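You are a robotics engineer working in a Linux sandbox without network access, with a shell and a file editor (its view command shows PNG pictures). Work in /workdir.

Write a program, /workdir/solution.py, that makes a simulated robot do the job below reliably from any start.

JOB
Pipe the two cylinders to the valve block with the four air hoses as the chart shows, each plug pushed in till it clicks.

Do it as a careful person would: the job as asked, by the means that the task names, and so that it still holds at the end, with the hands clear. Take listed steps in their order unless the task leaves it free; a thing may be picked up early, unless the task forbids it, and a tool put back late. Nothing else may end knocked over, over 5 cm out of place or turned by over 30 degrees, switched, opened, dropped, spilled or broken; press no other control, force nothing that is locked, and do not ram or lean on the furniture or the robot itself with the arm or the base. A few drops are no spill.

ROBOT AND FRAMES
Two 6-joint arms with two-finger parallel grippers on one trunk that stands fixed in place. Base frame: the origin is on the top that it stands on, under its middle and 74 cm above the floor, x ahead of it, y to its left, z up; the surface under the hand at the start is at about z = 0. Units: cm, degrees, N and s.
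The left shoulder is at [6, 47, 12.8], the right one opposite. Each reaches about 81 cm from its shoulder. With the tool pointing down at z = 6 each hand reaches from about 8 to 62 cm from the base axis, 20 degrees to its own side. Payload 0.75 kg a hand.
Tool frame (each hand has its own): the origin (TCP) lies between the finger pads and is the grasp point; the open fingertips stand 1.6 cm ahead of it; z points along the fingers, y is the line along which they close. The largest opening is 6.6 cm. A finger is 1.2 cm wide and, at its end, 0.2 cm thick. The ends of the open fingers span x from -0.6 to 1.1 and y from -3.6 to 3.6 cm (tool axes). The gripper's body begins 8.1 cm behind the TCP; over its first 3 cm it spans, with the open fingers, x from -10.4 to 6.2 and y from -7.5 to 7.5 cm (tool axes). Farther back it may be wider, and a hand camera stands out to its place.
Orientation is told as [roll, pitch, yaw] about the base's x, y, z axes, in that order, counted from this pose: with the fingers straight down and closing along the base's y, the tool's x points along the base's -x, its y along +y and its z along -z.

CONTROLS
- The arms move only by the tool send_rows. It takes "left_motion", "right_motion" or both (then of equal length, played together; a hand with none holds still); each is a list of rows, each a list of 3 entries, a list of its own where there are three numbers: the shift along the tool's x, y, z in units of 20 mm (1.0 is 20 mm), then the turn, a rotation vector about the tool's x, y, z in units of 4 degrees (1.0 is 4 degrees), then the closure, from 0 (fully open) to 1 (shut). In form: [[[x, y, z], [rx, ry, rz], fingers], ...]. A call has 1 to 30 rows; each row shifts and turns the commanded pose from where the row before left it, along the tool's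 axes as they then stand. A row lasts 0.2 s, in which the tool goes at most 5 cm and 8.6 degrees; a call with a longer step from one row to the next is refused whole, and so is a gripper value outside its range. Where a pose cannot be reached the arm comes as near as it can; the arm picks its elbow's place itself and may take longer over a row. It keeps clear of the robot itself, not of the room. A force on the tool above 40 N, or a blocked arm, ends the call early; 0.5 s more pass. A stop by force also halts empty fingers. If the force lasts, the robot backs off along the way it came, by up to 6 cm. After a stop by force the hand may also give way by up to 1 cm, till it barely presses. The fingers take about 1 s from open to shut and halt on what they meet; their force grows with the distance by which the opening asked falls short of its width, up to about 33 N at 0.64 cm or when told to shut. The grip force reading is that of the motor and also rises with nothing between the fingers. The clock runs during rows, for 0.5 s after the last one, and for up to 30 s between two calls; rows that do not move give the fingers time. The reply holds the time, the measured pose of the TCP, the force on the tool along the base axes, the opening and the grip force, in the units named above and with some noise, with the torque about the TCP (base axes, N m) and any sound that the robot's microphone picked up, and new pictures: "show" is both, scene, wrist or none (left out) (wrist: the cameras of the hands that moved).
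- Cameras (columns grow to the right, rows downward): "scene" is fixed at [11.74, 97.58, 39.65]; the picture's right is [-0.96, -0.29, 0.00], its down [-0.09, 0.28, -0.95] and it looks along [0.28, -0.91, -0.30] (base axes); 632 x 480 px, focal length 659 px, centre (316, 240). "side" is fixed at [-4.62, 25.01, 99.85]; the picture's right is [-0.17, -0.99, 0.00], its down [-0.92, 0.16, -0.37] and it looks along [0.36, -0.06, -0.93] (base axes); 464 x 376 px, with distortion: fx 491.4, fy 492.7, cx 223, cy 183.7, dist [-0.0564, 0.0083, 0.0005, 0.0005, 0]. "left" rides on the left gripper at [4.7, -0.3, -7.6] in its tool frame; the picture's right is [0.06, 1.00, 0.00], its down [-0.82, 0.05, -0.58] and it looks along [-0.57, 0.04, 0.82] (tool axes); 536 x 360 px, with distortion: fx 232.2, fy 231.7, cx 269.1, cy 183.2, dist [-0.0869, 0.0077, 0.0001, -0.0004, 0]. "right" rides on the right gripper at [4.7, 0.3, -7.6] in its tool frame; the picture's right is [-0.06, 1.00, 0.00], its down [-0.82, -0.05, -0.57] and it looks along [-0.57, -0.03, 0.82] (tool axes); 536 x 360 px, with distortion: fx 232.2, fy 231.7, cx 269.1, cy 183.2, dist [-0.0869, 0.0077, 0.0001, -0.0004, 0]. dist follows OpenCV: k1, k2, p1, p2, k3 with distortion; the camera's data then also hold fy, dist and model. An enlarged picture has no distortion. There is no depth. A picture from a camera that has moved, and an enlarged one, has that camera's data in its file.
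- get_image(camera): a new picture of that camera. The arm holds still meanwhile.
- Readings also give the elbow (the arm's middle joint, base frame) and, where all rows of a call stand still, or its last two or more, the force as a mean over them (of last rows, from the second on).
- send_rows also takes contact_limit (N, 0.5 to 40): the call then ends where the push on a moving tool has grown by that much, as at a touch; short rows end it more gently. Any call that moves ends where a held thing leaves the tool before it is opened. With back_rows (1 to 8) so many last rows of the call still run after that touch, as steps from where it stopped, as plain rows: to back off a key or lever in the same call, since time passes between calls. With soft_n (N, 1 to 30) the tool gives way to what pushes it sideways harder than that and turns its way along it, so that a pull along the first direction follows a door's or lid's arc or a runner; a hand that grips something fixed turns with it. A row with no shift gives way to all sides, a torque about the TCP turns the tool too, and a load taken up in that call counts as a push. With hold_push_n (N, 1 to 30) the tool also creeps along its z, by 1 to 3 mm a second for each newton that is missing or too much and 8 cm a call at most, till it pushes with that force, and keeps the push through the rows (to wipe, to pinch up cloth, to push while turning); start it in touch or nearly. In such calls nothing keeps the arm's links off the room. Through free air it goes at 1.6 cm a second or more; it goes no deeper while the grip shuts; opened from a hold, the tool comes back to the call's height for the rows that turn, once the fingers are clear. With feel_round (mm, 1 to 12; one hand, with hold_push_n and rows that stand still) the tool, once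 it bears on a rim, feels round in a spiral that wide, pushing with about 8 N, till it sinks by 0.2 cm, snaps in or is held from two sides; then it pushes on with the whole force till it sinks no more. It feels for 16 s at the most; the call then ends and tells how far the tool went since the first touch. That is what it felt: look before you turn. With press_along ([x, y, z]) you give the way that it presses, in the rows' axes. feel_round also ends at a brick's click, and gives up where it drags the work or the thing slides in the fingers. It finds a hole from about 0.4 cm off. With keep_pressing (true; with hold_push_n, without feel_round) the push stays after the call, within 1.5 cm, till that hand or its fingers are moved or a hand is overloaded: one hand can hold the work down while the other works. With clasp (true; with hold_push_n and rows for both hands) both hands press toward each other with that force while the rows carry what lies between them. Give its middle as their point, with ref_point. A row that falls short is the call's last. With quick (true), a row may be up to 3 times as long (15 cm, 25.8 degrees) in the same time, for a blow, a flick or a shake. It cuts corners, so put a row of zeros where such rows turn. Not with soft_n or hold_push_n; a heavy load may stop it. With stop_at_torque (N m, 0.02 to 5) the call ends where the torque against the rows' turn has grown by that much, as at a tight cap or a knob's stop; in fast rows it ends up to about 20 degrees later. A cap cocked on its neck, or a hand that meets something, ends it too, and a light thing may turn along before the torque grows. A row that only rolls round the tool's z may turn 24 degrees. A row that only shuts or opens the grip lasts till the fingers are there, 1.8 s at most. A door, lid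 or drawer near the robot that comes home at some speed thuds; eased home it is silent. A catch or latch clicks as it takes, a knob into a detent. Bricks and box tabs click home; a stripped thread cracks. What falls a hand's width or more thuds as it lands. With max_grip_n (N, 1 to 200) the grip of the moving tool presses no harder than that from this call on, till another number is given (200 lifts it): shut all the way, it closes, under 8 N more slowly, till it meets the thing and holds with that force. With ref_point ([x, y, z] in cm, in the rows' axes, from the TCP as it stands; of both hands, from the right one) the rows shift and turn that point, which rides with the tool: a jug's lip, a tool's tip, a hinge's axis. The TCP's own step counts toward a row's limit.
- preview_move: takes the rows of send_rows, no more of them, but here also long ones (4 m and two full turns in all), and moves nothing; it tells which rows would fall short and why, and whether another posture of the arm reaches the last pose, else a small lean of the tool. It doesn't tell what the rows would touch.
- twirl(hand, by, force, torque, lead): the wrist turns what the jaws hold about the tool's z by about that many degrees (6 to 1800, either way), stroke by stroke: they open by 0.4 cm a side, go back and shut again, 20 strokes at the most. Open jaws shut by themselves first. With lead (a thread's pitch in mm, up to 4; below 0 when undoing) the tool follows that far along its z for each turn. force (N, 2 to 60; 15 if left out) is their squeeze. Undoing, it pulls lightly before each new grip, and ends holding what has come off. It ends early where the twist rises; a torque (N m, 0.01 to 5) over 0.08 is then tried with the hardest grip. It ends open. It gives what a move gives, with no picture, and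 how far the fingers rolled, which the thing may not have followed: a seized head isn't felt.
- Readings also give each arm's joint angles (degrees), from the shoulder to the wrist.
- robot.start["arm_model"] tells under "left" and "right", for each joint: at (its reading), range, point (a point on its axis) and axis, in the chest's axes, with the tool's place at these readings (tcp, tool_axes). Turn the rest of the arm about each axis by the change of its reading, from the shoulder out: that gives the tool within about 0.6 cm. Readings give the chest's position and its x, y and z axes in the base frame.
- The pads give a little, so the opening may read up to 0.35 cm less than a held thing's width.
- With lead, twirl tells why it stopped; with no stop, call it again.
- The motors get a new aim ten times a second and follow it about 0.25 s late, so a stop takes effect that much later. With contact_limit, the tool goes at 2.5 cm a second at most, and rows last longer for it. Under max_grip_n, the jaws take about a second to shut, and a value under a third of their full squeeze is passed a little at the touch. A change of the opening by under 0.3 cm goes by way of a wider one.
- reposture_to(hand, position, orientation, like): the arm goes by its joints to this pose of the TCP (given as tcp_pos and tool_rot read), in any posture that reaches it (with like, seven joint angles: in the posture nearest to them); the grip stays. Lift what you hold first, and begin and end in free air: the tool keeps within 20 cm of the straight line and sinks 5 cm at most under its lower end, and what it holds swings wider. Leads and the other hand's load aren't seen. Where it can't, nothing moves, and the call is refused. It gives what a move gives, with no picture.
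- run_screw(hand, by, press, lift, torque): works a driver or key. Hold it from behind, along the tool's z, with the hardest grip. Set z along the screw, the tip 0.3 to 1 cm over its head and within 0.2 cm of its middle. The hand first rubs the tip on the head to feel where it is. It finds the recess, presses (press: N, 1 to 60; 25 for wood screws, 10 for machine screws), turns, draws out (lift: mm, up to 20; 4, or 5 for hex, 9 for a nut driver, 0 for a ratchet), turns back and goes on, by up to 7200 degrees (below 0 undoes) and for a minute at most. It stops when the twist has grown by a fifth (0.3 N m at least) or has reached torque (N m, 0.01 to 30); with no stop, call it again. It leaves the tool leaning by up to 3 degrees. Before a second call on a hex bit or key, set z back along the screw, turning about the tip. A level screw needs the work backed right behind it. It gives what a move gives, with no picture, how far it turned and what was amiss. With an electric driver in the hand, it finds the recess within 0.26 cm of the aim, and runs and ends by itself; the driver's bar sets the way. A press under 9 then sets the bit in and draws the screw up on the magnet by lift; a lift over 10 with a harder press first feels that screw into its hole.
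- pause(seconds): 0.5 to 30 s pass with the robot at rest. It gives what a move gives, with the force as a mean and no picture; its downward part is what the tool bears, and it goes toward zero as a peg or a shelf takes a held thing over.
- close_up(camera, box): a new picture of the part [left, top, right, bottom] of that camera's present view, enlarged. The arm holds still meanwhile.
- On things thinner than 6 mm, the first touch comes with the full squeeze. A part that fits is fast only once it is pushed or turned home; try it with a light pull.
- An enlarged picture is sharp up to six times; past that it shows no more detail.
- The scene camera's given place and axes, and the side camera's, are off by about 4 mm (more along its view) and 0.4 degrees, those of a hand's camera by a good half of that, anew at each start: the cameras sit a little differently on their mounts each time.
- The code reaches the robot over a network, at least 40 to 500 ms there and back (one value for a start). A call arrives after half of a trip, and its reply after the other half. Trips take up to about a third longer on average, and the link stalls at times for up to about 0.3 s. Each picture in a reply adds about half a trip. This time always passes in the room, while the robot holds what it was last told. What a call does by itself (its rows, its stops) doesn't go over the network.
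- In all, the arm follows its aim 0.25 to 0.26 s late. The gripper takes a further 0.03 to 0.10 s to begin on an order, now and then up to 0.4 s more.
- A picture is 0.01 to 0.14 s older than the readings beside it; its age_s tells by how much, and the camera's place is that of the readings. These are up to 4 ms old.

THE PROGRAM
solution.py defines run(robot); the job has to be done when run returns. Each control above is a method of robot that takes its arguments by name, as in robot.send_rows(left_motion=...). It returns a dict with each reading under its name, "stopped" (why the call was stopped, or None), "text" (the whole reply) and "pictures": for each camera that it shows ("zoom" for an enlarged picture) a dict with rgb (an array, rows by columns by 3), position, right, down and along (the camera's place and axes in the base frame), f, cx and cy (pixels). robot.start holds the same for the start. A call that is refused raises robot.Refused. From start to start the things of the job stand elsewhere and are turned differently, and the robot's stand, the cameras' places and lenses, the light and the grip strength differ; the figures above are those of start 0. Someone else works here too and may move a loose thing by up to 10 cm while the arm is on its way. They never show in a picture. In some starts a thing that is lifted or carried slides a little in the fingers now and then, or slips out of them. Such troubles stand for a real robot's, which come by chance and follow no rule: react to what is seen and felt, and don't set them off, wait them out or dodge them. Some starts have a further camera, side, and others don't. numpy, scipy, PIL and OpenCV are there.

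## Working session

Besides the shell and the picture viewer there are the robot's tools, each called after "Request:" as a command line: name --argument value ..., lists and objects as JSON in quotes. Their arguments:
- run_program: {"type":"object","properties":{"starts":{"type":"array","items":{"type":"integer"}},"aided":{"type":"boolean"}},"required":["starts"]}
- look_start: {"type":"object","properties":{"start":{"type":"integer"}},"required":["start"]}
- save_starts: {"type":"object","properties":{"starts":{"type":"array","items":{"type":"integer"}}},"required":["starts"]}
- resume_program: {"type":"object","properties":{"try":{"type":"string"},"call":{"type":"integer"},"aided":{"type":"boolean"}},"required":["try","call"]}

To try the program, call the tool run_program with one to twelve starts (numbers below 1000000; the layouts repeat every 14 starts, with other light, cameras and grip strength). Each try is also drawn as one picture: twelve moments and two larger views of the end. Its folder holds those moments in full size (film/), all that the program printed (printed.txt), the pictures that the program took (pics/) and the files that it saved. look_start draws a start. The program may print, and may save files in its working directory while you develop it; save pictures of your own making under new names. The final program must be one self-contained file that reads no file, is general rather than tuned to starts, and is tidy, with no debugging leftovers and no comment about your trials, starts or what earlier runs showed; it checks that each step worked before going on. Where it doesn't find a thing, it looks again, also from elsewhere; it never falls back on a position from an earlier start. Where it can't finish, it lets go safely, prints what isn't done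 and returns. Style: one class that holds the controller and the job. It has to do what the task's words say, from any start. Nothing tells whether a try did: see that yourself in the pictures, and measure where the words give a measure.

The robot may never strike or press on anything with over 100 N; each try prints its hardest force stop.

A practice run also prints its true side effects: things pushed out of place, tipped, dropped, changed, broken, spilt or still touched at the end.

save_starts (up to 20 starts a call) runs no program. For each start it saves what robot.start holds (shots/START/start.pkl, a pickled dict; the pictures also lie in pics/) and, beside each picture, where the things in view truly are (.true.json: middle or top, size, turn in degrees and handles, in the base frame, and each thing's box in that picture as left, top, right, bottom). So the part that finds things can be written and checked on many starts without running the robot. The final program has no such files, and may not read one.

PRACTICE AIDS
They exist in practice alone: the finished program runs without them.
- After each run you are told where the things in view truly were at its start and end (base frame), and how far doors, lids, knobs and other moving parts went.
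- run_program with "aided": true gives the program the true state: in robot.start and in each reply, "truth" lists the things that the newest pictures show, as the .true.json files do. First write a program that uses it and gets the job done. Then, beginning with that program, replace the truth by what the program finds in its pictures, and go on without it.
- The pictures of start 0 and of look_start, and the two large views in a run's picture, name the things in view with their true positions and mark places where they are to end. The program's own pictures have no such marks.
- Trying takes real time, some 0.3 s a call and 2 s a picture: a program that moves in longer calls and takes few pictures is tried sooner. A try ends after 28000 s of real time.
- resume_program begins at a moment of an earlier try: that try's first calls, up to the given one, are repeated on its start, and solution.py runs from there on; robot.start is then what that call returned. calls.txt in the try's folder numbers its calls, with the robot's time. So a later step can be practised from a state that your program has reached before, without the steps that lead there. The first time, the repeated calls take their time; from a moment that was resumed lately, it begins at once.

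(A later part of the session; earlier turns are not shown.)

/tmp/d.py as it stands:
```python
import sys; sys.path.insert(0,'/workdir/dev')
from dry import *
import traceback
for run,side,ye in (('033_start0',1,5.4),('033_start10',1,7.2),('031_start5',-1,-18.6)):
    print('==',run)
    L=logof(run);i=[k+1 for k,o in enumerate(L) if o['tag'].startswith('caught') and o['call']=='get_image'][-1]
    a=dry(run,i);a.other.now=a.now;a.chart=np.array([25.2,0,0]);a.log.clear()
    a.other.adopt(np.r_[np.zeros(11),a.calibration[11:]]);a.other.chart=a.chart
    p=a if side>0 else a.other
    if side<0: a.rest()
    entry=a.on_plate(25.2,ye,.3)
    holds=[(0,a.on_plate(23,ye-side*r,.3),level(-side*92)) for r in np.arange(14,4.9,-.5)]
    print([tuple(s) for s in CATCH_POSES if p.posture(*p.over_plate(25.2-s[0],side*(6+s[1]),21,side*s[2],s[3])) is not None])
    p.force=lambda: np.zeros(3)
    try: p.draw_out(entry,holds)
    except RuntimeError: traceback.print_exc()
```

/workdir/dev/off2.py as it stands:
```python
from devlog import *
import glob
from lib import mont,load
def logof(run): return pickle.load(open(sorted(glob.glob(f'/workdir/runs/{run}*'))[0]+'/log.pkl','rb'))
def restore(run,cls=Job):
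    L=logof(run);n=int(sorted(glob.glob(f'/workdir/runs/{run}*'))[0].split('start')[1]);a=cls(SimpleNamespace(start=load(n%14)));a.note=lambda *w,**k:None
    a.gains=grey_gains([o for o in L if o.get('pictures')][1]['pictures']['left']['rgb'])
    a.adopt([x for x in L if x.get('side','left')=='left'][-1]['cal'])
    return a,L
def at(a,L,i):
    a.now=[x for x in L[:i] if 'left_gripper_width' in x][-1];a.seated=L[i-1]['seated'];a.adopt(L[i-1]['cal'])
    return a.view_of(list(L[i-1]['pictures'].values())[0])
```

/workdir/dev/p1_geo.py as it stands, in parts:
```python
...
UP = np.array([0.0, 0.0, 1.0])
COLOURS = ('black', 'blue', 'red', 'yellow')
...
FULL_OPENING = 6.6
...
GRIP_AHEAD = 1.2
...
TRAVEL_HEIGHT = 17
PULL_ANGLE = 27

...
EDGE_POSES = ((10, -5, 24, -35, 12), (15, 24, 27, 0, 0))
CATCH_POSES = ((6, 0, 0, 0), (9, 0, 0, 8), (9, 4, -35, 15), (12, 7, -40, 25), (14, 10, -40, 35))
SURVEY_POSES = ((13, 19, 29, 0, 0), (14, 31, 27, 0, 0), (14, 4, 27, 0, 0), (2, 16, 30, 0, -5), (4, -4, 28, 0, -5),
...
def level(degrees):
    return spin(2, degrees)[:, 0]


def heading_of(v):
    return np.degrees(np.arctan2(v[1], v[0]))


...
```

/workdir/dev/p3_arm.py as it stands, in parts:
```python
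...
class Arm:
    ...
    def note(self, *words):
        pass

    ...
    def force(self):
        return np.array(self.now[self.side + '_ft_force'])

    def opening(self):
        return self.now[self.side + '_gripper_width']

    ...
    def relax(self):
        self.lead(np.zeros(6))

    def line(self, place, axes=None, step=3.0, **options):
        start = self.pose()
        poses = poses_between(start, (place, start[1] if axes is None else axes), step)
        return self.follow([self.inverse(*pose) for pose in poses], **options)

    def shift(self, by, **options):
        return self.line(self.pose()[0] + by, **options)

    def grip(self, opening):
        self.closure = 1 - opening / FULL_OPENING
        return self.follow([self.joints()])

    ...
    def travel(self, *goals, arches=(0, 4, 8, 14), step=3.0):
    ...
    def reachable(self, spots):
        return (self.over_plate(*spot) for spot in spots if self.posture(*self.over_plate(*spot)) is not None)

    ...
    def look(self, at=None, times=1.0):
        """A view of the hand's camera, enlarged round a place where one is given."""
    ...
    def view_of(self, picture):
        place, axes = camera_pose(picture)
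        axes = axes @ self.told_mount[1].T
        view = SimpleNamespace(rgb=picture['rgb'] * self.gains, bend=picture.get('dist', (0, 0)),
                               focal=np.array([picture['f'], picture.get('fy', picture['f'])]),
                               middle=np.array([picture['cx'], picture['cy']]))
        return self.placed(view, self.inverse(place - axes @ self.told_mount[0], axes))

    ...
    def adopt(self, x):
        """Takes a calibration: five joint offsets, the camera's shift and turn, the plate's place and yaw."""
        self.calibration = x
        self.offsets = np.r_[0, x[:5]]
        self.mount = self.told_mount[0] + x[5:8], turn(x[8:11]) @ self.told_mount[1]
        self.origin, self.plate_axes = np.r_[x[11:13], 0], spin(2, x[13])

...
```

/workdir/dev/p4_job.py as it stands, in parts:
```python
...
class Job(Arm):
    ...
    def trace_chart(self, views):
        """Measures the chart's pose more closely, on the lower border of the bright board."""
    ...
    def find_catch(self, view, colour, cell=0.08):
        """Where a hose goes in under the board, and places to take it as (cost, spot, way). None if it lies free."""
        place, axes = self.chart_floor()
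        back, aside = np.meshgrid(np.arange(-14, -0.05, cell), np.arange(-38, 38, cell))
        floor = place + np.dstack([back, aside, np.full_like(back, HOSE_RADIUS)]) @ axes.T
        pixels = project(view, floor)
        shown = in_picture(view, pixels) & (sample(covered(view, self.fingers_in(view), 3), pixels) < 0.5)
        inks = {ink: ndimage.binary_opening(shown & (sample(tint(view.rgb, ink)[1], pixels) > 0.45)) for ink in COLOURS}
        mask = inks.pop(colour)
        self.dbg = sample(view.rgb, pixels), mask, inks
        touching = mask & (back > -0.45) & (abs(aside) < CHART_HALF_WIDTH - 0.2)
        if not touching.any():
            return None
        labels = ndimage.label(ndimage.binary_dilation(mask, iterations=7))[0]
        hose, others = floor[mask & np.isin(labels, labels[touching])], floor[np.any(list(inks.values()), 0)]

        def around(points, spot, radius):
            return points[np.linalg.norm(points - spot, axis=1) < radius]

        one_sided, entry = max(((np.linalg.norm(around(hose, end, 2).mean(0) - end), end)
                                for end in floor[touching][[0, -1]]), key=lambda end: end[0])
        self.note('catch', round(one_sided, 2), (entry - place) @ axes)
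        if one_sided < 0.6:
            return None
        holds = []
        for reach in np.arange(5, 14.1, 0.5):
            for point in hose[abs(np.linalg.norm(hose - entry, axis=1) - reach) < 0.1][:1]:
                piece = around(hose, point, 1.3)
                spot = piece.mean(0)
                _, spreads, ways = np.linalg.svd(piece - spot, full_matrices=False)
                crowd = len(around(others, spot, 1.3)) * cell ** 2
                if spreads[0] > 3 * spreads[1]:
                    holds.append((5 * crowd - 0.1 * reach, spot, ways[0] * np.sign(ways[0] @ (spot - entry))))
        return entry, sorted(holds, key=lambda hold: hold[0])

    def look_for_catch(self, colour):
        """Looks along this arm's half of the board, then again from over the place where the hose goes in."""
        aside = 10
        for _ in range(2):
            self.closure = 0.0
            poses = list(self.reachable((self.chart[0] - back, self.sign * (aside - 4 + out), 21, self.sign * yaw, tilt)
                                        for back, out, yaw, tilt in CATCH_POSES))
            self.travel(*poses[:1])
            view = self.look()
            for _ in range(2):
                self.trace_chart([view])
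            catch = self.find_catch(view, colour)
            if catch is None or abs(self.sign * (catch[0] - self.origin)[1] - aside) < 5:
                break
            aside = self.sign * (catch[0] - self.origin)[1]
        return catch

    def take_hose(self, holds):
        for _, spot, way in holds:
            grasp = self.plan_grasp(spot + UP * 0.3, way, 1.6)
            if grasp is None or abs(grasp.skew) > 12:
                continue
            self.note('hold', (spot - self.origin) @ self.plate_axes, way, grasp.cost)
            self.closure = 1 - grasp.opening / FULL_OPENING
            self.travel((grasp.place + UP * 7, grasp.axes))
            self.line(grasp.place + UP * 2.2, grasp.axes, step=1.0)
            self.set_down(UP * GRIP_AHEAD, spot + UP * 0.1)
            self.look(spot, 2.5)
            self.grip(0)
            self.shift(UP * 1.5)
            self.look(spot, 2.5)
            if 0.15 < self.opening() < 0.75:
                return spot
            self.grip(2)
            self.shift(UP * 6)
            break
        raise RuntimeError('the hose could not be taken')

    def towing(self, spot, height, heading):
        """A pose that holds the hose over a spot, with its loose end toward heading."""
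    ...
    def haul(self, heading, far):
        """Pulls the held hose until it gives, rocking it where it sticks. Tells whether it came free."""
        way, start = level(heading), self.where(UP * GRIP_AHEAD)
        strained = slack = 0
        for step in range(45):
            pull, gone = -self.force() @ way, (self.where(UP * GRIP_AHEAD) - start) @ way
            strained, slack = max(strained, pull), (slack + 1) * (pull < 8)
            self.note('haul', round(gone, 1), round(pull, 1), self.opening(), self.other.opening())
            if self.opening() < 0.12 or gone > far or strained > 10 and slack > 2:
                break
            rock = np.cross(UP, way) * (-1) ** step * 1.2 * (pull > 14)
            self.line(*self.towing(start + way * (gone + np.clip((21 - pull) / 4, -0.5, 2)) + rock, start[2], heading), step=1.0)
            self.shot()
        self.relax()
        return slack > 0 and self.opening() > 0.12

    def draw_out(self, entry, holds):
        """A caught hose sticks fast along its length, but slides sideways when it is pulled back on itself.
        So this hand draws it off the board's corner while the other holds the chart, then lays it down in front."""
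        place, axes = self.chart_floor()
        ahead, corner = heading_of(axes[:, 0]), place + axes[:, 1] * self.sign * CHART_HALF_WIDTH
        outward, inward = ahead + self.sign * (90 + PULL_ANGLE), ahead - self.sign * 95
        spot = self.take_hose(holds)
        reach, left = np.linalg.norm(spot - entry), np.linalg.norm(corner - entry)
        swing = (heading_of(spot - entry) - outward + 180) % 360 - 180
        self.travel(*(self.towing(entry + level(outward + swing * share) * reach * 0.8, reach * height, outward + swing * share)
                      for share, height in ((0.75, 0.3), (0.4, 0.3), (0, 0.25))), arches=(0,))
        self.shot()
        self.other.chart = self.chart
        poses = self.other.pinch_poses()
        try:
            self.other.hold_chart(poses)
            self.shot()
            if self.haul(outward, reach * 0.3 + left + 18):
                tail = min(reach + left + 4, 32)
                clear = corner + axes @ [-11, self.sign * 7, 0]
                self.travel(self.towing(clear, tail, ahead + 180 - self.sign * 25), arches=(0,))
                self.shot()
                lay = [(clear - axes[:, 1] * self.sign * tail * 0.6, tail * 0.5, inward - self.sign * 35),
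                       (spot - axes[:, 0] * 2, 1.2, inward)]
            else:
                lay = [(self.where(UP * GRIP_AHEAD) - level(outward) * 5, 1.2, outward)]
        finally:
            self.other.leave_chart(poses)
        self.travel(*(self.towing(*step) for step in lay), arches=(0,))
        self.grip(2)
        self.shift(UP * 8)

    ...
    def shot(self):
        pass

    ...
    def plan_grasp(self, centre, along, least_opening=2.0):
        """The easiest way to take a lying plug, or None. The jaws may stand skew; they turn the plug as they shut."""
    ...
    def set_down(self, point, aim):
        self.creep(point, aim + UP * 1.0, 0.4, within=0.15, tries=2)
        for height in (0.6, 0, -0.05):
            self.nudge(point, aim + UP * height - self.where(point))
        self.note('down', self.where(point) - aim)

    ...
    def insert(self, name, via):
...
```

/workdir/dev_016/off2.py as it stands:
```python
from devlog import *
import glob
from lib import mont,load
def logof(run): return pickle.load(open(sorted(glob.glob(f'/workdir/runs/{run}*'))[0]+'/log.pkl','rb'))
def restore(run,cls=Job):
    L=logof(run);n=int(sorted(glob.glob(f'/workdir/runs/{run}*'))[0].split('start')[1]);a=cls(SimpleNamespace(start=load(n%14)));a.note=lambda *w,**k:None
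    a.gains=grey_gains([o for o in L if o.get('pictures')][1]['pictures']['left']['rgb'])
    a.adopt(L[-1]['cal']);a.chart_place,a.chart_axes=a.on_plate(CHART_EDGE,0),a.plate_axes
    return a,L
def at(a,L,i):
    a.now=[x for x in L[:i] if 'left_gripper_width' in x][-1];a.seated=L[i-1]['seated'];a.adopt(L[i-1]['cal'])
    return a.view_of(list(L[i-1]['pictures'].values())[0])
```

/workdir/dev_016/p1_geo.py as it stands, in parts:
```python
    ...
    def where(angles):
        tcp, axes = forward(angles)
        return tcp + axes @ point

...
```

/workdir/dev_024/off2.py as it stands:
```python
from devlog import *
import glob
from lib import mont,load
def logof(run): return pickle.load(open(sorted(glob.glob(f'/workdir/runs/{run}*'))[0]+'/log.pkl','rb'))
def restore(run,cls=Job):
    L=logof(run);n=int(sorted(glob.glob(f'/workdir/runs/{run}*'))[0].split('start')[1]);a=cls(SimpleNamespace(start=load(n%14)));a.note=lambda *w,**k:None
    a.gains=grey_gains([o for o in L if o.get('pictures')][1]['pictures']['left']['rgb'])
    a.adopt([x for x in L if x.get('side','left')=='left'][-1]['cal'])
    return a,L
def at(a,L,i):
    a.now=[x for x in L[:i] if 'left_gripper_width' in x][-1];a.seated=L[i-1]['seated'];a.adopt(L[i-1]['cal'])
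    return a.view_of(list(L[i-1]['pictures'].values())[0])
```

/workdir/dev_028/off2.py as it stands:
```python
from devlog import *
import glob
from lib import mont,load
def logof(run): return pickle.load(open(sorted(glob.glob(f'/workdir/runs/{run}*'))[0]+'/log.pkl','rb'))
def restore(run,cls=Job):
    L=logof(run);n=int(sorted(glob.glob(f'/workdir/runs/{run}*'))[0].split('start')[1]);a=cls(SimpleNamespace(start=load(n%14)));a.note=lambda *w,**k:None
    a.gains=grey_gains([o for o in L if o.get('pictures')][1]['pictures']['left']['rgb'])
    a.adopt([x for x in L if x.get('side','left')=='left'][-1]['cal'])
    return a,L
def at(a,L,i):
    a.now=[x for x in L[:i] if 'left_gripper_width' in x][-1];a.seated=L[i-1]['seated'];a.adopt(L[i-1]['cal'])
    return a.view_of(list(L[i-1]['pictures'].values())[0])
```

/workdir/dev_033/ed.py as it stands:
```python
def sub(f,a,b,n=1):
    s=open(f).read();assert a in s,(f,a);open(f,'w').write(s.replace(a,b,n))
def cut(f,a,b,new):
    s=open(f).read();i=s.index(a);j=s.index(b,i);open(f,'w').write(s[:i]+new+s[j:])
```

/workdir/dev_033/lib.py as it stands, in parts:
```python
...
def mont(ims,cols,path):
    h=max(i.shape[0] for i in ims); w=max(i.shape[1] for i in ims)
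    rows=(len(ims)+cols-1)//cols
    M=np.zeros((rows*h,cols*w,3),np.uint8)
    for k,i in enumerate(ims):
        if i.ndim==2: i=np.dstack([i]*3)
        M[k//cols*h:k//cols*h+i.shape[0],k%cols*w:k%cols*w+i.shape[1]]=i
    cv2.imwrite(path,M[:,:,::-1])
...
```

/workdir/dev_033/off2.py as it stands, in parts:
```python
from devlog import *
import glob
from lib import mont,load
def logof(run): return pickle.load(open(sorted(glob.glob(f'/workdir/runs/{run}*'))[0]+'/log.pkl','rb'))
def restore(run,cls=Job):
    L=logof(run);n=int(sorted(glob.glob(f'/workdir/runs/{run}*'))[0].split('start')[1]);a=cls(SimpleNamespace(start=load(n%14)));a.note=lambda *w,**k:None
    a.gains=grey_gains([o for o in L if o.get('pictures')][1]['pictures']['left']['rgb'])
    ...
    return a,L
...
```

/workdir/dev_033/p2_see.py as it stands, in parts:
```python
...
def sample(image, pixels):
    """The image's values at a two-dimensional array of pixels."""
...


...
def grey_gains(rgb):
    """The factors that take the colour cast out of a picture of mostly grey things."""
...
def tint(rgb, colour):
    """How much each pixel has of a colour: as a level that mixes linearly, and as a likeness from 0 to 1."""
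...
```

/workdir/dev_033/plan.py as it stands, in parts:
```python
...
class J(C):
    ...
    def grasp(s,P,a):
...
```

```bash
cd /workdir/dev; cat > /tmp/m.py <<'E'
import sys; sys.path.insert(0,'/workdir/dev')
from off2 import *
L=logof('034_start5');ims=[o['pictures']['right']['rgb'] for o in L if 'right' in o.get('pictures',{})][-2:]
L=logof('034_start11');ims+=[o['pictures']['zoom']['rgb'] for o in L if 'zoom' in o.get('pictures',{}) and o['tag'].startswith('take_h')]
mont([cv2.resize(i,(804,540)) for i in ims],2,'/workdir/v/a.png')
E
python3 /tmp/m.py; grep -h "take_hose\|set_down" ../runs/034_start11/trace.txt | head -12; grep -h " w 0.0" ../runs/02*/trace.txt | head -3
```

```text
24 take_hose<draw_out 44.4 [22.71 -3.88  8.83] F [-0.5, 1.2, 1.1] w 2.05   
25 take_hose<draw_out 46.2 [22.4  -3.91  4.1 ] F [1.2, -1.2, 0.9] w 2.05   
26 creep<set_down 47.1 [22.49 -3.94  2.53] F [-3.6, 2.6, 1.2] w 2.05   
27 creep<set_down 47.9 [22.61 -4.02  2.67] F [-2.1, 0.7, -1.3] w 2.05   
28 set_down<take_hose 48.8 [22.58 -3.97  2.19] F [-2.0, 0.4, 1.8] w 2.05   
29 set_down<take_hose 49.6 [22.52 -3.94  1.6 ] F [-6.9, 5.5, 6.9] w 2.04   
30 set_down<take_hose 50.5 [22.53 -3.95  1.6 ] F [-9.4, 8.3, 9.7] w 2.09   
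31 PIC take_hose<draw_out ('red', array([ 22.2, -14.3,   0.7]), 90)  
32 take_hose<draw_out 51.9 [22.25 -4.16  1.48] F [-9.5, 7.4, 11.0] w 0.24   
33 take_hose<draw_out 52.8 [22.17 -3.91  1.82] F [0.3, 0.3, -3.4] w 0.24   
34 PIC take_hose<draw_out ('red', array([ 22.5, -14. ,   0.7]), 90)  
38 run<go 69.2 [ 25.14 -18.73  11.01] F [-3.1, -4.3, 1.4] w 0.01 R  
39 run<go 72.4 [ 29.9  -18.15   7.81] F [-8.5, -7.0, 5.8] w 0.01 R  
40 run<go 75.7 [ 30.18 -17.24   7.77] F [-13.1, -8.8, 10.2] w 0.01 R  
```

View /workdir/v/a.png

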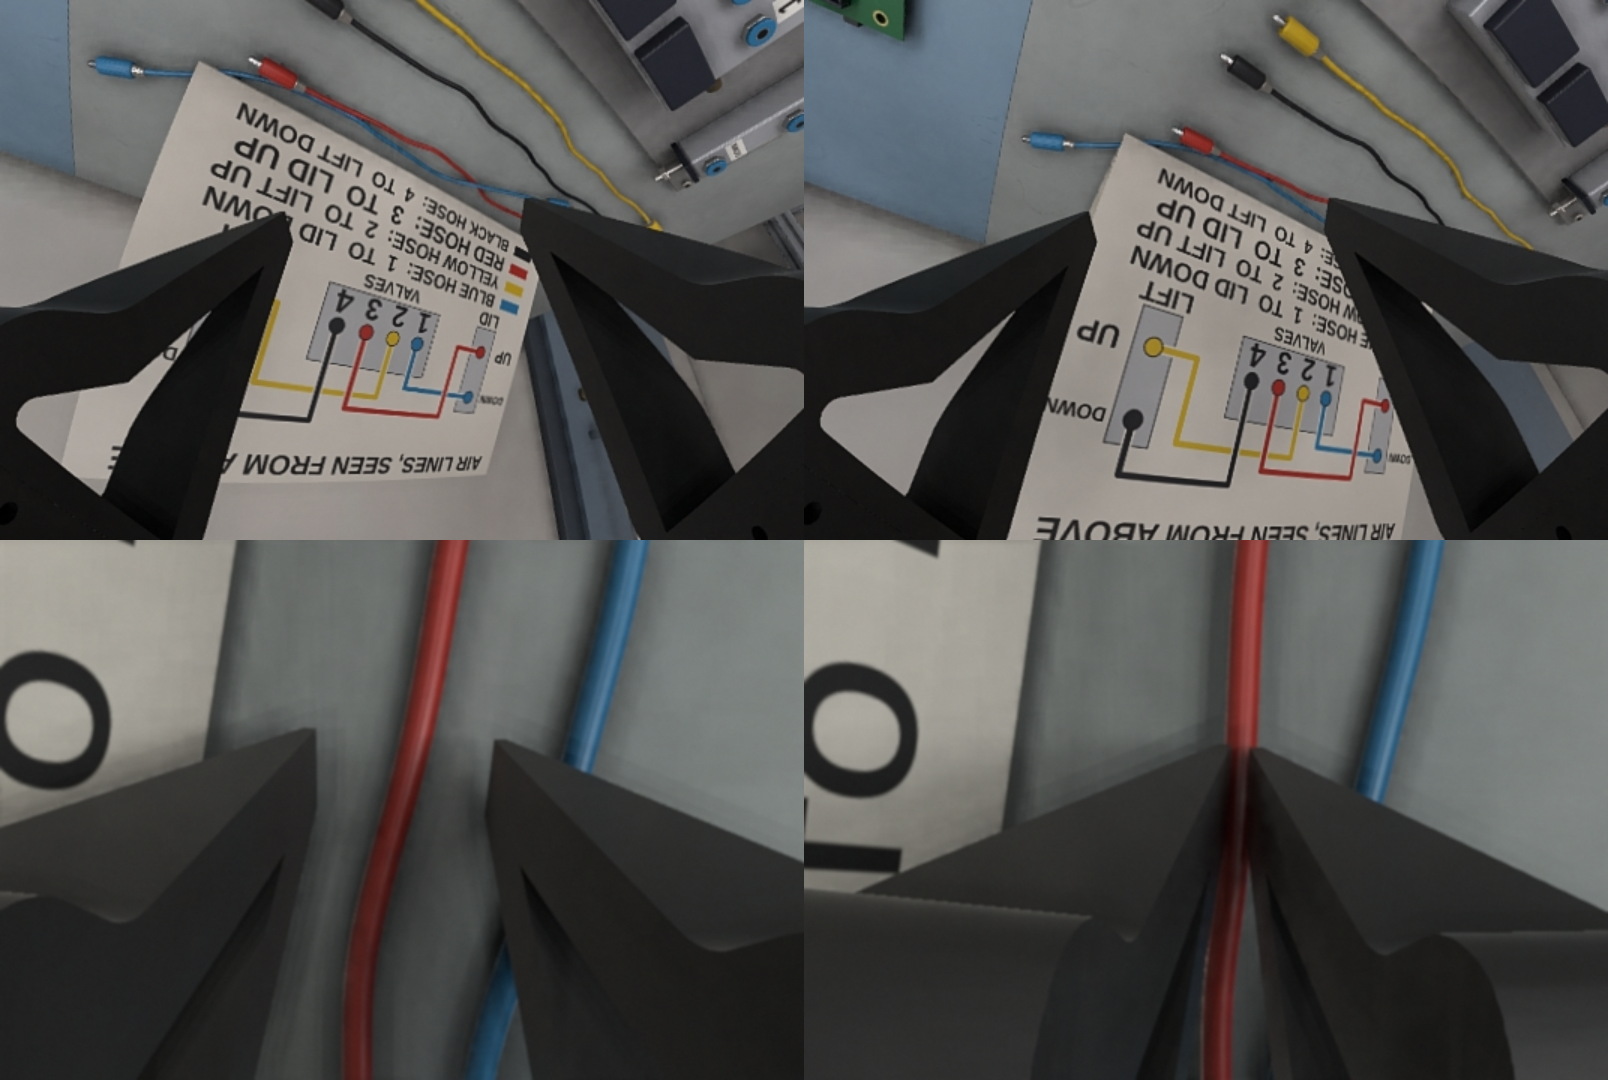

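```bash
cd /workdir/dev; cat > /tmp/m.py <<'E'
import sys; sys.path.insert(0,'/workdir/dev')
from off2 import *
b,L=restore('034_start5');a=b.other;a.note=lambda *w,**k:None
idx=[i+1 for i,o in enumerate(L) if 'right' in o.get('pictures',{})]
a.gains=grey_gains(L[idx[0]-1]['pictures']['right']['rgb']);ims=[]
for i in idx[-2:]:
    a.now=[x for x in L[:i] if 'left_gripper_width' in x][-1];a.adopt(L[i-1]['cal']);a.chart=L[i-1]['chart'];v=a.view_of(L[i-1]['pictures']['right'])
    for _ in range(2): a.trace_chart([v])
    c=a.find_catch(v,'blue');rgb,m,inks=a.dbg;im=np.clip(rgb,0,255).astype(np.uint8);o=im.copy();o[m]=(255,0,255);o[np.any(list(inks.values()),0)]=(0,255,0)
    ims.append(cv2.resize(np.hstack([im[:,75:],o[:,75:]]).transpose(1,0,2)[:,100:650],None,fx=2.5,fy=2.5));print(a.chart)
    for h in c[1]:
        g=a.plan_grasp(h[1]+UP*.3,h[2],1.0);print(round(h[0],2),((h[1]-a.origin)@a.plate_axes)[:2].round(1),round(heading_of(h[2])),g and (round(g.cost,1),g.skew,g.angle))
mont(ims,1,'/workdir/v/a.png')
E
python3 /tmp/m.py
```

```text
[25.25  0.05  0.2 ]
[25.3   0.05 -0.3 ]
```

View /workdir/v/a.png

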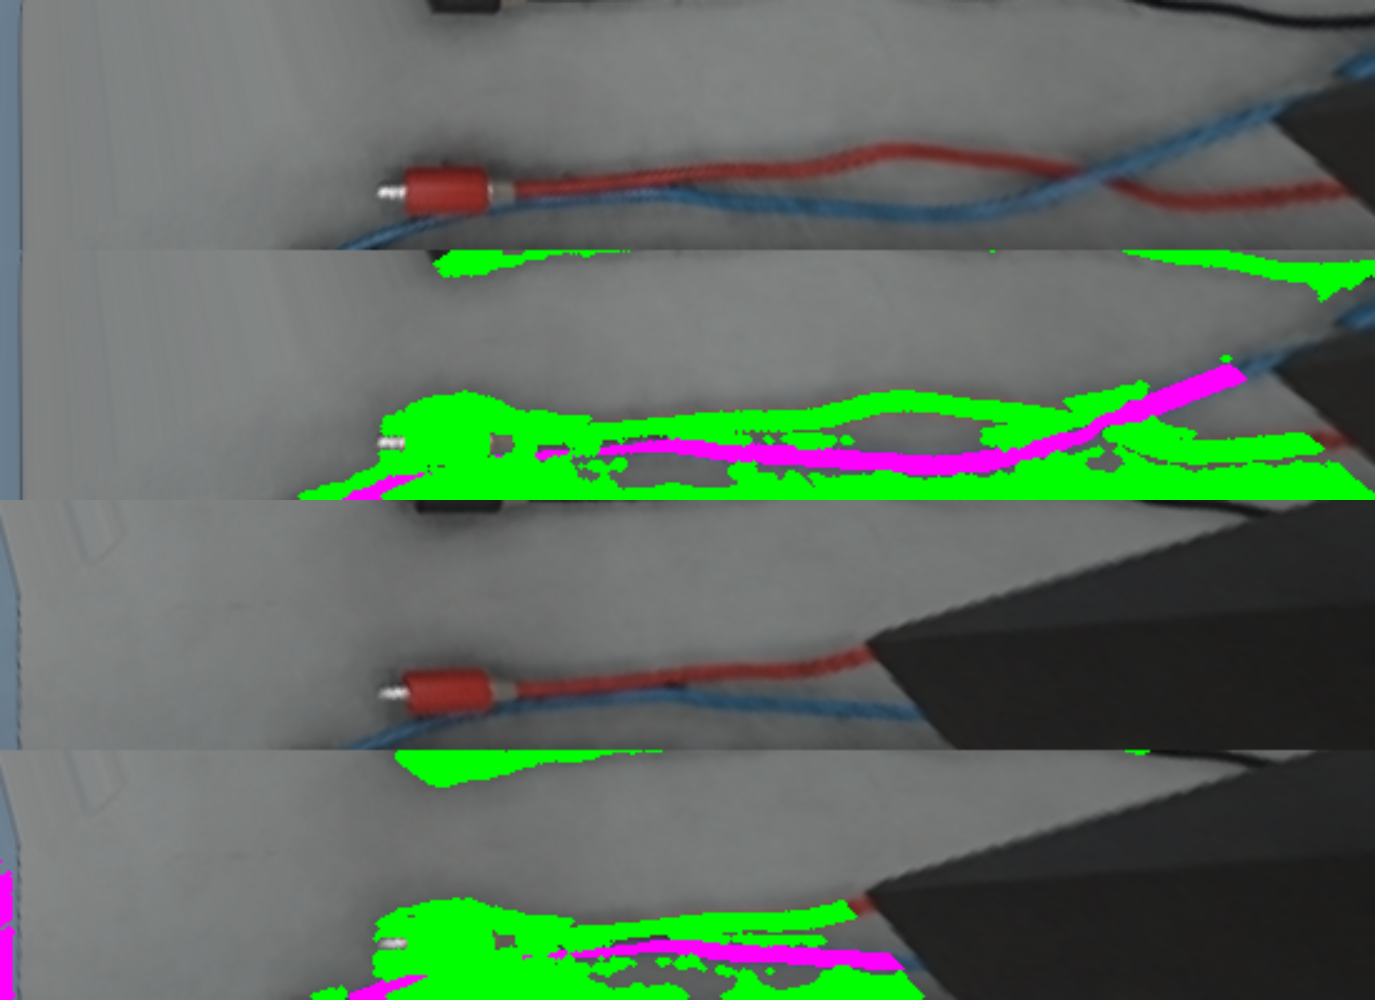

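```bash
cd /workdir/dev; cat > /tmp/e.py <<'E'
import sys; sys.path.insert(0,'/workdir/dev')
from ed import *
sub('p1_geo.py',"PULL_ANGLE = 27","PULL_ANGLE = 10")
sub('p4_job.py',"(sample(tint(view.rgb, ink)[1], pixels) > 0.45)) for ink in COLOURS}","(sample(tint(view.rgb, ink)[1], pixels) > least))\n                for ink, least in zip(COLOURS, (0.95, 0.45, 0.45, 0.45))}")
cut('p4_job.py',"        labels = ndimage.label(ndimage.binary_dilation(mask","\n        def around","        hose, others = floor[mask], floor[np.any(list(inks.values()), 0)]\n")
cut('p4_job.py',"        for reach in np.arange(5, 14.1","        return entry, sorted","""        for point in around(hose, entry, 15.5)[::30]:
            piece = around(hose, point, 1.3)
            spot = piece.mean(0)
            _, spreads, ways = np.linalg.svd(piece - spot, full_matrices=False)
            reach, gap = np.linalg.norm(spot - entry), np.linalg.norm(others - spot, axis=1).min(initial=1.2)
            if len(piece) > 100 and spreads[0] > 3 * spreads[1] and reach > 5:
                holds.append((-gap - 0.1 * reach, spot, ways[0] * np.sign(ways[0] @ (spot - entry))))
""")
sub('p4_job.py',"self.plan_grasp(spot + UP * 0.3, way, 1.6)","self.plan_grasp(spot + UP * 0.3, way, 1.0)")
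sub('p4_job.py',"""            self.closure = 1 - grasp.opening / FULL_OPENING
            self.travel((grasp.place + UP * 7, grasp.axes))
            self.line(grasp.place + UP * 2.2, grasp.axes, step=1.0)
            self.set_down(UP * GRIP_AHEAD, spot + UP * 0.1)
            self.look(spot, 2.5)
            self.grip(0)
            self.shift(UP * 1.5)
""","""            self.closure = 1 - 1.3 / FULL_OPENING
            self.travel((grasp.place + UP * 7, grasp.axes))
            self.line(grasp.place + UP * 2.2, grasp.axes, step=1.0)
            self.set_down(UP * GRIP_AHEAD, spot + UP * 0.15)
            self.look(spot, 2.5)
            self.grip(0)
            self.relax()
            self.shift(UP * 1.5)
""")
sub('p4_job.py',"if 0.15 < self.opening() < 0.75:","if 0.1 < self.opening() < 1:")
cut('p4_job.py',"        strained = slack = 0","    def draw_out","""        strained = slack = stuck = 0
        for _ in range(45):
            pull, gone = -self.force() @ way, (self.where(UP * GRIP_AHEAD) - start) @ way
            strained, slack, stuck = max(strained, pull), (slack + 1) * (pull < 8), (stuck + 1) * (pull > 19)
            self.note('haul', round(gone, 1), round(pull, 1), self.opening(), self.other.opening())
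            if self.opening() < 0.04 or gone > far or strained > 10 and slack > 2:
                break
            step = way * (gone + np.clip((23 - pull) / 4, -0.5, 2)) + np.cross(way, UP) * -self.sign * 2.5 * (stuck > 1)
            self.line(*self.towing(start + step, TOW_HEIGHT, heading), step=1.0)
            self.shot()
        self.relax()
        return slack > 0 and self.opening() > 0.04

""")
sub('p1_geo.py',"PULL_ANGLE = 10","PULL_ANGLE, TOW_HEIGHT = 10, 2.5")
cut('p4_job.py',"        swing = (heading_of(spot - entry)","        self.shot()\n        self.other.chart","""        begin = entry + axes @ [-4.5, self.sign * reach * 0.75, 0]
        swing = (heading_of(spot - entry) - outward + 180) % 360 - 180
        headings = outward + swing * np.array([0.75, 0.4]) if abs(swing) > 50 else ()
        self.travel(*(self.towing(entry + level(heading) * reach * 0.8, reach * 0.3, heading) for heading in headings),
                    self.towing(begin, TOW_HEIGHT, outward), arches=(0,))
""")
sub('p4_job.py',"lay = [(self.where(UP * GRIP_AHEAD) - level(outward) * 5, 1.2, outward)]","lay = [((self.where(UP * GRIP_AHEAD) + 2 * begin) / 3 - axes[:, 0] * 2, 1.2, outward)]")
sub('p4_job.py',"""            self.travel(*poses[:1])
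            view = self.look()""","""            self.travel(*poses[:1])
            view = self.look()""")
cut('p4_job.py',"    def look_for_catch","    def take_hose",'''    def look_for_catch(self, colour):
        """Looks along this arm's half of the board, and again from further out if the hose shows no end there."""
        self.closure = 0.0
        for aside in (8, 16):
            poses = list(self.reachable((self.chart[0] - back, self.sign * (aside + out), 21, self.sign * yaw, tilt)
                                        for back, out, yaw, tilt in CATCH_POSES))
            self.travel(*poses[:1])
            view = self.look()
            for _ in range(2):
                self.trace_chart([view])
            catch = self.find_catch(view, colour)
            if catch:
                return catch
        return None

''')
sub('p1_geo.py',"CATCH_POSES = ((6, 0, 0, 0), (9, 0, 0, 8), (9, 4, -35, 15), (12, 7, -40, 25), (14, 10, -40, 35))","CATCH_POSES = ((6, -2, 0, 0), (9, -2, 0, 8), (9, 2, -35, 15), (12, 5, -40, 25), (14, 8, -40, 35))")
E
python3 /tmp/e.py; python3 /tmp/m.py; python3 t_catch.py 033_start0 033_start11 | grep -v traced;  python3 /tmp/d.py 2>&1 | grep -E "leg|Error|==| draw_out" | cut -c1-100
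```

```text
[25.25  0.05  0.2 ]
-2.48 [23.9 -3.7] 85 (3.9, 0, 55)
-2.42 [23.8 -4. ] 86 (3.9, 0, 55)
-2.37 [23.8 -4.3] 86 (3.1, -12, 55)
-2.24 [23.8 -4.6] 86 (3.0, -12, 55)
-2.19 [23.8 -4.9] 86 (3.0, -12, 55)
-2.14 [23.8 -5.2] 86 (2.9, -12, 55)
-2.09 [23.8 -5.5] 86 (2.9, -12, 55)
-2.04 [23.7 -5.8] 86 (2.8, -12, 55)
-1.99 [23.7 -6.1] 85 (2.0, -12, 60)
-1.94 [23.7 -6.4] 85 (2.0, -12, 60)
-1.88 [23.7 -6.7] 84 (2.0, -12, 60)
-1.81 [23.6 -7. ] 83 (2.0, -12, 60)
-1.76 [23.6 -7.3] 83 (1.9, 0, 60)
-1.63 [23.6 -7.6] 84 (2.0, -12, 60)
-1.57 [23.6 -7.9] 86 (2.0, -12, 60)
-1.55 [23.5 -8.2] 88 (2.0, -12, 60)
-1.44 [23.5 -8.6] 91 (2.0, -12, 60)
-1.4 [23.6 -9.1] 93 (2.6, -12, 60)
-1.3 [23.6 -9.8] 94 (2.9, -12, 65)
-1.25 [ 23.7 -10.5] 95 (3.1, -12, 65)
-1.07 [ 23.8 -11.6] 94 (3.4, -12, 65)
-1.04 [ 23.8 -12.4] 94 (3.5, -12, 65)
-0.97 [ 23.9 -13. ] 94 (3.7, -22, 60)
[25.3   0.05 -0.3 ]
-2.57 [23.9 -3.5] 86 (4.1, 0, 55)
-2.43 [23.9 -3.8] 86 (3.9, 0, 55)
-2.36 [23.8 -4.1] 85 (3.0, -12, 55)
-2.31 [23.8 -4.5] 85 (3.0, -12, 55)
-2.19 [23.8 -4.8] 86 (3.0, -12, 55)
-2.12 [23.8 -5.1] 87 (2.9, -12, 55)
-2.1 [23.7 -5.9] 87 (2.9, -12, 55)
-2.08 [23.8 -5.5] 87 (2.9, -12, 55)
-1.97 [23.7 -6.2] 87 (2.0, -12, 60)
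-1.91 [23.7 -6.5] 85 (2.0, -12, 60)
-1.85 [23.7 -6.9] 83 (2.0, -12, 60)
-1.78 [23.6 -7.2] 82 (1.9, 0, 60)
-1.65 [23.6 -7.5] 83 (2.0, -12, 60)
-1.58 [23.6 -7.8] 84 (2.0, -12, 60)
-1.52 [23.5 -8.1] 86 (2.0, -12, 60)
-1.47 [23.5 -8.6] 90 (2.0, -12, 60)
-1.37 [23.5 -9.1] 93 (2.7, -12, 60)
-1.32 [23.6 -9.7] 95 (3.1, -22, 60)
-1.17 [ 23.6 -10.4] 94 (3.2, -12, 65)
-1.16 [ 23.7 -10.9] 93 (3.1, -12, 65)
-1.06 [ 23.7 -11.6] 93 (3.4, -12, 65)
-0.99 [ 23.8 -12.4] 93 (3.6, -22, 60)
-0.95 [ 23.8 -13. ] 94 (3.7, -22, 60)
[(-2.4, array([23.6, -6.6]), -90), (-2.39, array([23.6, -6.4]), -90), (-2.38, array([23.6, -6.3]), -91)]
[(-2.62, array([ 6.8, 30.7]), 152), (-2.62, array([ 6.8, 30.7]), 151), (-2.62, array([ 6.8, 30.7]), 153)]
[(-2.69, array([22.7, -5.4]), -91), (-2.67, array([22.7, -5.2]), -91), (-2.66, array([22.7, -5.1]), -93)]
[(-2.73, array([15.8, 32.6]), 105), (-2.69, array([15.9, 32.3]), 105), (-2.67, array([16. , 32.1]), 105)]
== 033_start0
13 draw_out 48.5 [20.84 15.78  3.63] F [1.0, -0.9, -3.0] w 0.28   ['heard: snap']
39 draw_out 67.9 [14.37 27.78 33.18] F [1.0, -0.9, -3.0] w 0.28   ['heard: snap']
46 draw_out 79.5 [21.04 -8.19  2.33] F [1.0, -0.9, -3.0] w 0.28   ['heard: snap']
47 draw_out 79.7 [21.04 -8.19  2.33] F [1.0, -0.9, -3.0] w 2.0   ['heard: snap']
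48 draw_out 80.3 [21.06 -8.21 11.29] F [1.0, -0.9, -3.0] w 2.0   ['heard: snap']
== 033_start10
13 draw_out 45.2 [20.83 17.61  3.63] F [-1.6, 0.8, -2.2] w 0.28   ['heard: snap']
39 draw_out 65.8 [14.18 27.84 33.18] F [-1.6, 0.8, -2.2] w 0.28   ['heard: snap']
46 draw_out 77.6 [21.04 -6.39  2.33] F [-1.6, 0.8, -2.2] w 0.28   ['heard: snap']
47 draw_out 77.8 [21.04 -6.39  2.33] F [-1.6, 0.8, -2.2] w 2.0   ['heard: snap']
48 draw_out 78.4 [21.06 -6.41 11.36] F [-1.6, 0.8, -2.2] w 2.0   ['heard: snap']
== 031_start5
14 draw_out 50.1 [ 21.1  -28.61   3.76] F [0.6, 0.2, 0.2] w 0.28 R  ['heard: snap']
34 draw_out 66.9 [ 14.63 -27.5   21.18] F [0.6, 0.2, 0.2] w 0.28 R  ['heard: snap']
    > leg 1.7 [ -50.   62.   33.  -22.   65. -131.]
41 draw_out 77.9 [21.05 -5.2   2.24] F [0.6, 0.2, 0.2] w 0.28 R  ['heard: snap']
42 draw_out 78.1 [21.05 -5.2   2.24] F [0.6, 0.2, 0.2] w 2.0 R  ['heard: snap']
43 draw_out 78.7 [20.83 -5.48 10.15] F [0.6, 0.2, 0.2] w 2.0 R  ['heard: snap']
```

Request:
run_program --starts '[0,11,10,4,5]' --aided true

```text
start 0: the program ran to its end; ended at 171 s after 120 calls; force stops 0; side effects: none; picture: runs/035_start0/film.png
truly, at the start (base frame, cm): blue air hose middle [42.6, 6.4, 0.3]; blue hose plug middle [43.2, 27.4, 0.6], turned 179.0 degrees; blue hose plug middle [42.2, -14.5, 0.6], turned 0.0 degrees; yellow air hose middle [38.0, 21.1, 0.3]; yellow hose plug middle [39.2, 42.0, 0.6], turned -4.0 degrees; yellow hose plug middle [36.8, 0.2, 0.6], turned 177.0 degrees; red air hose middle [48.9, 21.5, 0.4]; red hose plug middle [51.7, 42.2, 0.7], turned -12.0 degrees; red hose plug middle [46.3, 0.8, 0.6], turned 175.0 degrees; black air hose middle [41.3, 12.7, 0.5]; black hose plug middle [40.7, 33.6,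 0.6], turned -180.0 degrees; black hose plug middle [45.4, -7.7, 0.6], turned 19.0 degrees; air line chart middle [58.2, 15.1, 13.3], turned -90.0 degrees; plug-in relay middle [31.8, -22.8, 2.0], turned -90.0 degrees; red fuse middle [25.8, -22.8, 1.9], turned -90.0 degrees; terminal plug middle [19.8, -26.0, 1.7], turned -90.0 degrees
truly, at the end (base frame, cm): blue air hose middle [42.7, 6.4, 0.3]; blue hose plug middle [43.2, 27.4, 0.7], turned 179.0 degrees; blue hose plug middle [42.2, -14.5, 0.7], turned 0.0 degrees; yellow air hose middle [38.0, 21.1, 0.3]; yellow hose plug middle [39.2, 42.0, 0.6], turned -4.0 degrees; yellow hose plug middle [36.8, 0.2, 0.6], turned 177.0 degrees; red air hose middle [43.2, 20.5, 1.1]; red hose plug middle [41.0, 40.2, 0.7], turned 3.0 degrees; red hose plug middle [44.1, 1.5, 0.7], turned 166.0 degrees; black air hose middle [41.3, 12.7, 0.5]; black hose plug middle [40.7, 33.6, 0.7], turned -180.0 degrees; black hose plug middle [45.4, -7.7, 0.6], turned 19.0 degrees; power converter middle [25.8, -37.2, 1.8], turned -90.0 degrees; plug-in relay middle [31.8, -37.2, 2.0], turned -90.0 degrees; logic card middle [25.8, -32.4, 2.3], turned -90.0 degrees; terminal plug middle [19.8, -34.0, 1.7], turned -90.0 degrees

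start 11: the program ran to its end; ended at 212 s after 165 calls; force stops 0; side effects: none; picture: runs/035_start11/film.png
truly, at the start (base frame, cm): blue air hose middle [44.1, 6.8, 0.3]; blue hose plug middle [43.0, 27.7, 0.6], turned -177.0 degrees; blue hose plug middle [45.4, -14.2, 0.6], turned 3.0 degrees; yellow air hose middle [35.5, 14.9, 1.4]; yellow hose plug middle [31.8, 35.0, 1.9], turned -104.0 degrees; yellow hose plug middle [36.7, -5.9, 0.6], turned 0.0 degrees; red air hose middle [47.6, 21.4, 0.4]; red hose plug middle [50.2, 42.2, 0.7], turned -16.0 degrees; red hose plug middle [45.5, 0.7, 0.7], turned 173.0 degrees; black air hose middle [38.0, 23.2, 0.3]; black hose plug middle [36.0, 44.1, 0.6], turned -171.0 degrees; black hose plug middle [40.0, 2.3, 0.6], turned 5.0 degrees; plug-in relay middle [31.8, -22.8, 2.0], turned -90.0 degrees; red fuse middle [25.8, -22.8, 1.9], turned -90.0 degrees; terminal plug middle [19.8, -26.0, 1.7], turned -90.0 degrees; plug-in relay middle [31.8, -27.6, 2.0], turned -90.0 degrees
truly, at the end (base frame, cm): blue air hose middle [43.9, 8.0, 0.3]; blue hose plug middle [43.3, 29.0, 0.7], turned 4.0 degrees; blue hose plug middle [45.2, -12.9, 0.7], turned 7.0 degrees; yellow air hose middle [34.4, 14.8, 1.3]; yellow hose plug middle [32.4, 35.3, 1.8], turned -170.0 degrees; yellow hose plug middle [37.5, -5.9, 0.7], turned 7.0 degrees; red air hose middle [37.4, 33.2, 0.6]; red hose plug middle [44.3, 37.6, 0.7], turned -33.0 degrees; red hose plug middle [32.7, 46.6, 0.7], turned 48.0 degrees; black air hose middle [34.1, 23.6, 0.3]; black hose plug middle [30.9, 44.1, 0.7], turned -159.0 degrees; black hose plug middle [37.1, 3.1, 0.7], turned 18.0 degrees; power converter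 middle [25.8, -37.2, 1.8], turned -90.0 degrees; logic card middle [25.8, -32.4, 2.3], turned -90.0 degrees; plug-in relay middle [31.8, -37.2, 2.0], turned -90.0 degrees; terminal plug middle [19.8, -34.0, 1.7], turned -90.0 degrees

start 10: the program ran to its end; ended at 149 s after 119 calls; force stops 0; side effects: none; picture: runs/035_start10/film.png
truly, at the start (base frame, cm): blue air hose middle [47.8, 4.8, 0.3]; blue hose plug middle [47.9, 25.8, 0.6], turned 179.0 degrees; blue hose plug middle [47.9, -16.2, 0.6], turned 0.0 degrees; yellow air hose middle [42.2, 22.7, 0.3]; yellow hose plug middle [47.0, 43.0, 0.6], turned -11.0 degrees; yellow hose plug middle [39.3, 2.1, 0.6], turned -178.0 degrees; red air hose middle [52.8, 20.4, 0.4]; red hose plug middle [55.3, 41.1, 0.7], turned 176.0 degrees; red hose plug middle [50.8, -0.2, 0.7], turned -4.0 degrees; black air hose middle [42.8, 23.6, 0.3]; black hose plug middle [41.9, 44.5, 0.6], turned 180.0 degrees; black hose plug middle [44.3, 2.7, 0.6], turned -4.0 degrees; red fuse middle [30.8, -22.8, 1.9], turned -90.0 degrees; plug-in relay middle [36.8, -22.8, 2.0], turned -90.0 degrees; terminal plug middle [24.8, -26.0, 1.7], turned -90.0 degrees; yellow fuse middle [30.8, -27.6, 1.9], turned -90.0 degrees
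truly, at the end (base frame, cm): blue air hose middle [46.5, 6.0, 0.3]; blue hose plug middle [45.7, 26.9, 0.7], turned 7.0 degrees; blue hose plug middle [45.8, -15.0, 0.7], turned 166.0 degrees; yellow air hose middle [41.1, 23.2, 0.5]; yellow hose plug middle [45.4, 43.7, 0.7], turned -18.0 degrees; yellow hose plug middle [38.7, 2.4, 0.7], turned 177.0 degrees; red air hose middle [46.1, 50.5, 2.1]; red hose plug middle [52.3, 44.3, 1.3], turned 89.0 degrees; red hose plug middle [34.4, 54.0, 0.7], turned -142.0 degrees; black air hose middle [41.7, 24.8, 0.3]; black hose plug middle [41.6, 45.7, 0.7], turned -175.0 degrees; black hose plug middle [40.7, 3.8, 0.7], turned -4.0 degrees; terminal plug middle [24.8, -34.0, 1.7], turned -90.0 degrees; power converter middle [30.8, -37.2, 1.8], turned -90.0 degrees; logic card middle [30.8, -32.4, 2.3], turned -90.0 degrees; plug-in relay middle [36.8, -37.2, 2.0], turned -90.0 degrees

start 4: the program ran to its end; ended at 163 s after 107 calls; force stops 0; side effects: none; picture: runs/035_start4/film.png
truly, at the start (base frame, cm): blue air hose middle [41.7, 24.6, 0.5]; blue hose plug middle [38.7, 45.0, 0.7], turned 14.0 degrees; blue hose plug middle [38.8, 4.2, 0.7], turned 168.0 degrees; yellow air hose middle [39.7, 7.8, 0.4]; yellow hose plug middle [34.8, 27.7, 0.6], turned 25.0 degrees; yellow hose plug middle [40.5, -13.1, 0.6], turned -179.0 degrees; red air hose middle [47.7, 21.3, 0.4]; red hose plug middle [50.6, 42.0, 0.7], turned 176.0 degrees; red hose plug middle [45.5, 0.6, 0.6], turned -5.0 degrees; black air hose middle [38.0, 13.6, 0.4]; black hose plug middle [46.9, 32.2, 0.7], turned 147.0 degrees; black hose plug middle [36.0, -6.7, 0.6], turned 7.0 degrees; plug-in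 relay middle [31.8, -37.2, 2.0], turned -90.0 degrees; relay unit chassis middle [30.3, -56.0, 4.1], turned -90.0 degrees; plug-in relay middle [31.8, -32.4, 2.0], turned -90.0 degrees; power converter middle [25.8, -37.2, 1.8], turned -90.0 degrees
truly, at the end (base frame, cm): blue air hose middle [38.4, 24.7, 0.6]; blue hose plug middle [35.1, 45.0, 0.7], turned 19.0 degrees; blue hose plug middle [35.0, 4.5, 0.7], turned 162.0 degrees; yellow air hose middle [39.2, 7.8, 0.4]; yellow hose plug middle [35.7, 28.4, 0.7], turned 12.0 degrees; yellow hose plug middle [40.3, -13.1, 0.7], turned -179.0 degrees; red air hose middle [44.9, 21.6, 1.4]; red hose plug middle [43.5, 41.1, 0.7], turned -153.0 degrees; red hose plug middle [38.0, 6.0, 0.8], turned -79.0 degrees; black air hose middle [37.3, 15.5, 0.5]; black hose plug middle [43.9, 35.4, 0.7], turned 163.0 degrees; black hose plug middle [33.5, -5.0, 0.7], turned 0.0 degrees; power converter middle [25.8, -37.2, 1.8], turned -90.0 degrees; logic card middle [25.8, -32.4, 2.3], turned -90.0 degrees; plug-in relay middle [31.8, -37.2, 2.0], turned -90.0 degrees; terminal plug middle [19.8, -34.0, 1.7], turned -90.0 degrees

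start 5: the program ran to its end; ended at 80 s after 49 calls; force stops 0; side effects: al blue hose is still touched; picture: runs/035_start5/film.png
truly, at the start (base frame, cm): blue air hose middle [47.0, 8.8, 0.4]; blue hose plug middle [42.5, 29.0, 0.6], turned -158.0 degrees; blue hose plug middle [52.3, -11.0, 0.7], turned 14.0 degrees; yellow air hose middle [36.9, 22.0, 0.3]; yellow hose plug middle [37.1, 43.0, 0.6], turned -1.0 degrees; yellow hose plug middle [36.5, 1.0, 0.6], turned 179.0 degrees; red air hose middle [46.2, 20.1, 0.3]; red hose plug middle [45.8, 41.0, 0.6], turned 2.0 degrees; red hose plug middle [46.4, -0.9, 0.6], turned -179.0 degrees; black air hose middle [40.4, 20.5, 0.3]; black hose plug middle [40.6, 41.4, 0.7], turned 179.0 degrees; black hose plug middle [40.1, -0.5, 0.7], turned -1.0 degrees; plug-in relay middle [31.8, -37.2, 2.0], turned -90.0 degrees; relay unit chassis middle [30.3, -56.0, 4.1], turned -90.0 degrees; plug-in relay middle [31.8, -32.4, 2.0], turned -90.0 degrees; power converter middle [25.8, -37.2, 1.8], turned -90.0 degrees
truly, at the end (base frame, cm): blue air hose middle [47.1, 8.8, 0.4]; blue hose plug middle [42.6, 29.0, 0.7], turned -158.0 degrees; blue hose plug middle [52.3, -11.0, 0.8], turned 12.0 degrees; yellow air hose middle [36.9, 22.0, 0.3]; yellow hose plug middle [37.1, 43.0, 0.6], turned -1.0 degrees; yellow hose plug middle [36.5, 1.0, 0.6], turned 179.0 degrees; red air hose middle [46.2, 20.1, 0.3]; red hose plug middle [45.8, 41.0, 0.7], turned 2.0 degrees; red hose plug middle [46.5, -0.9, 0.7], turned -178.0 degrees; black air hose middle [40.4, 20.5, 0.3]; black hose plug middle [40.6, 41.4, 0.7], turned 179.0 degrees; black hose plug middle [40.1, -0.5, 0.7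], turned -1.0 degrees; air line chart middle [58.2, 15.1, 13.3], turned -90.0 degrees; plug-in relay middle [31.8, -22.8, 2.0], turned -90.0 degrees; red fuse middle [25.8, -22.8, 1.9], turned -90.0 degrees; main board middle [43.8, -30.0, 2.5], turned -90.0 degrees
TROUBLE the hose cannot be drawn out within reach
```

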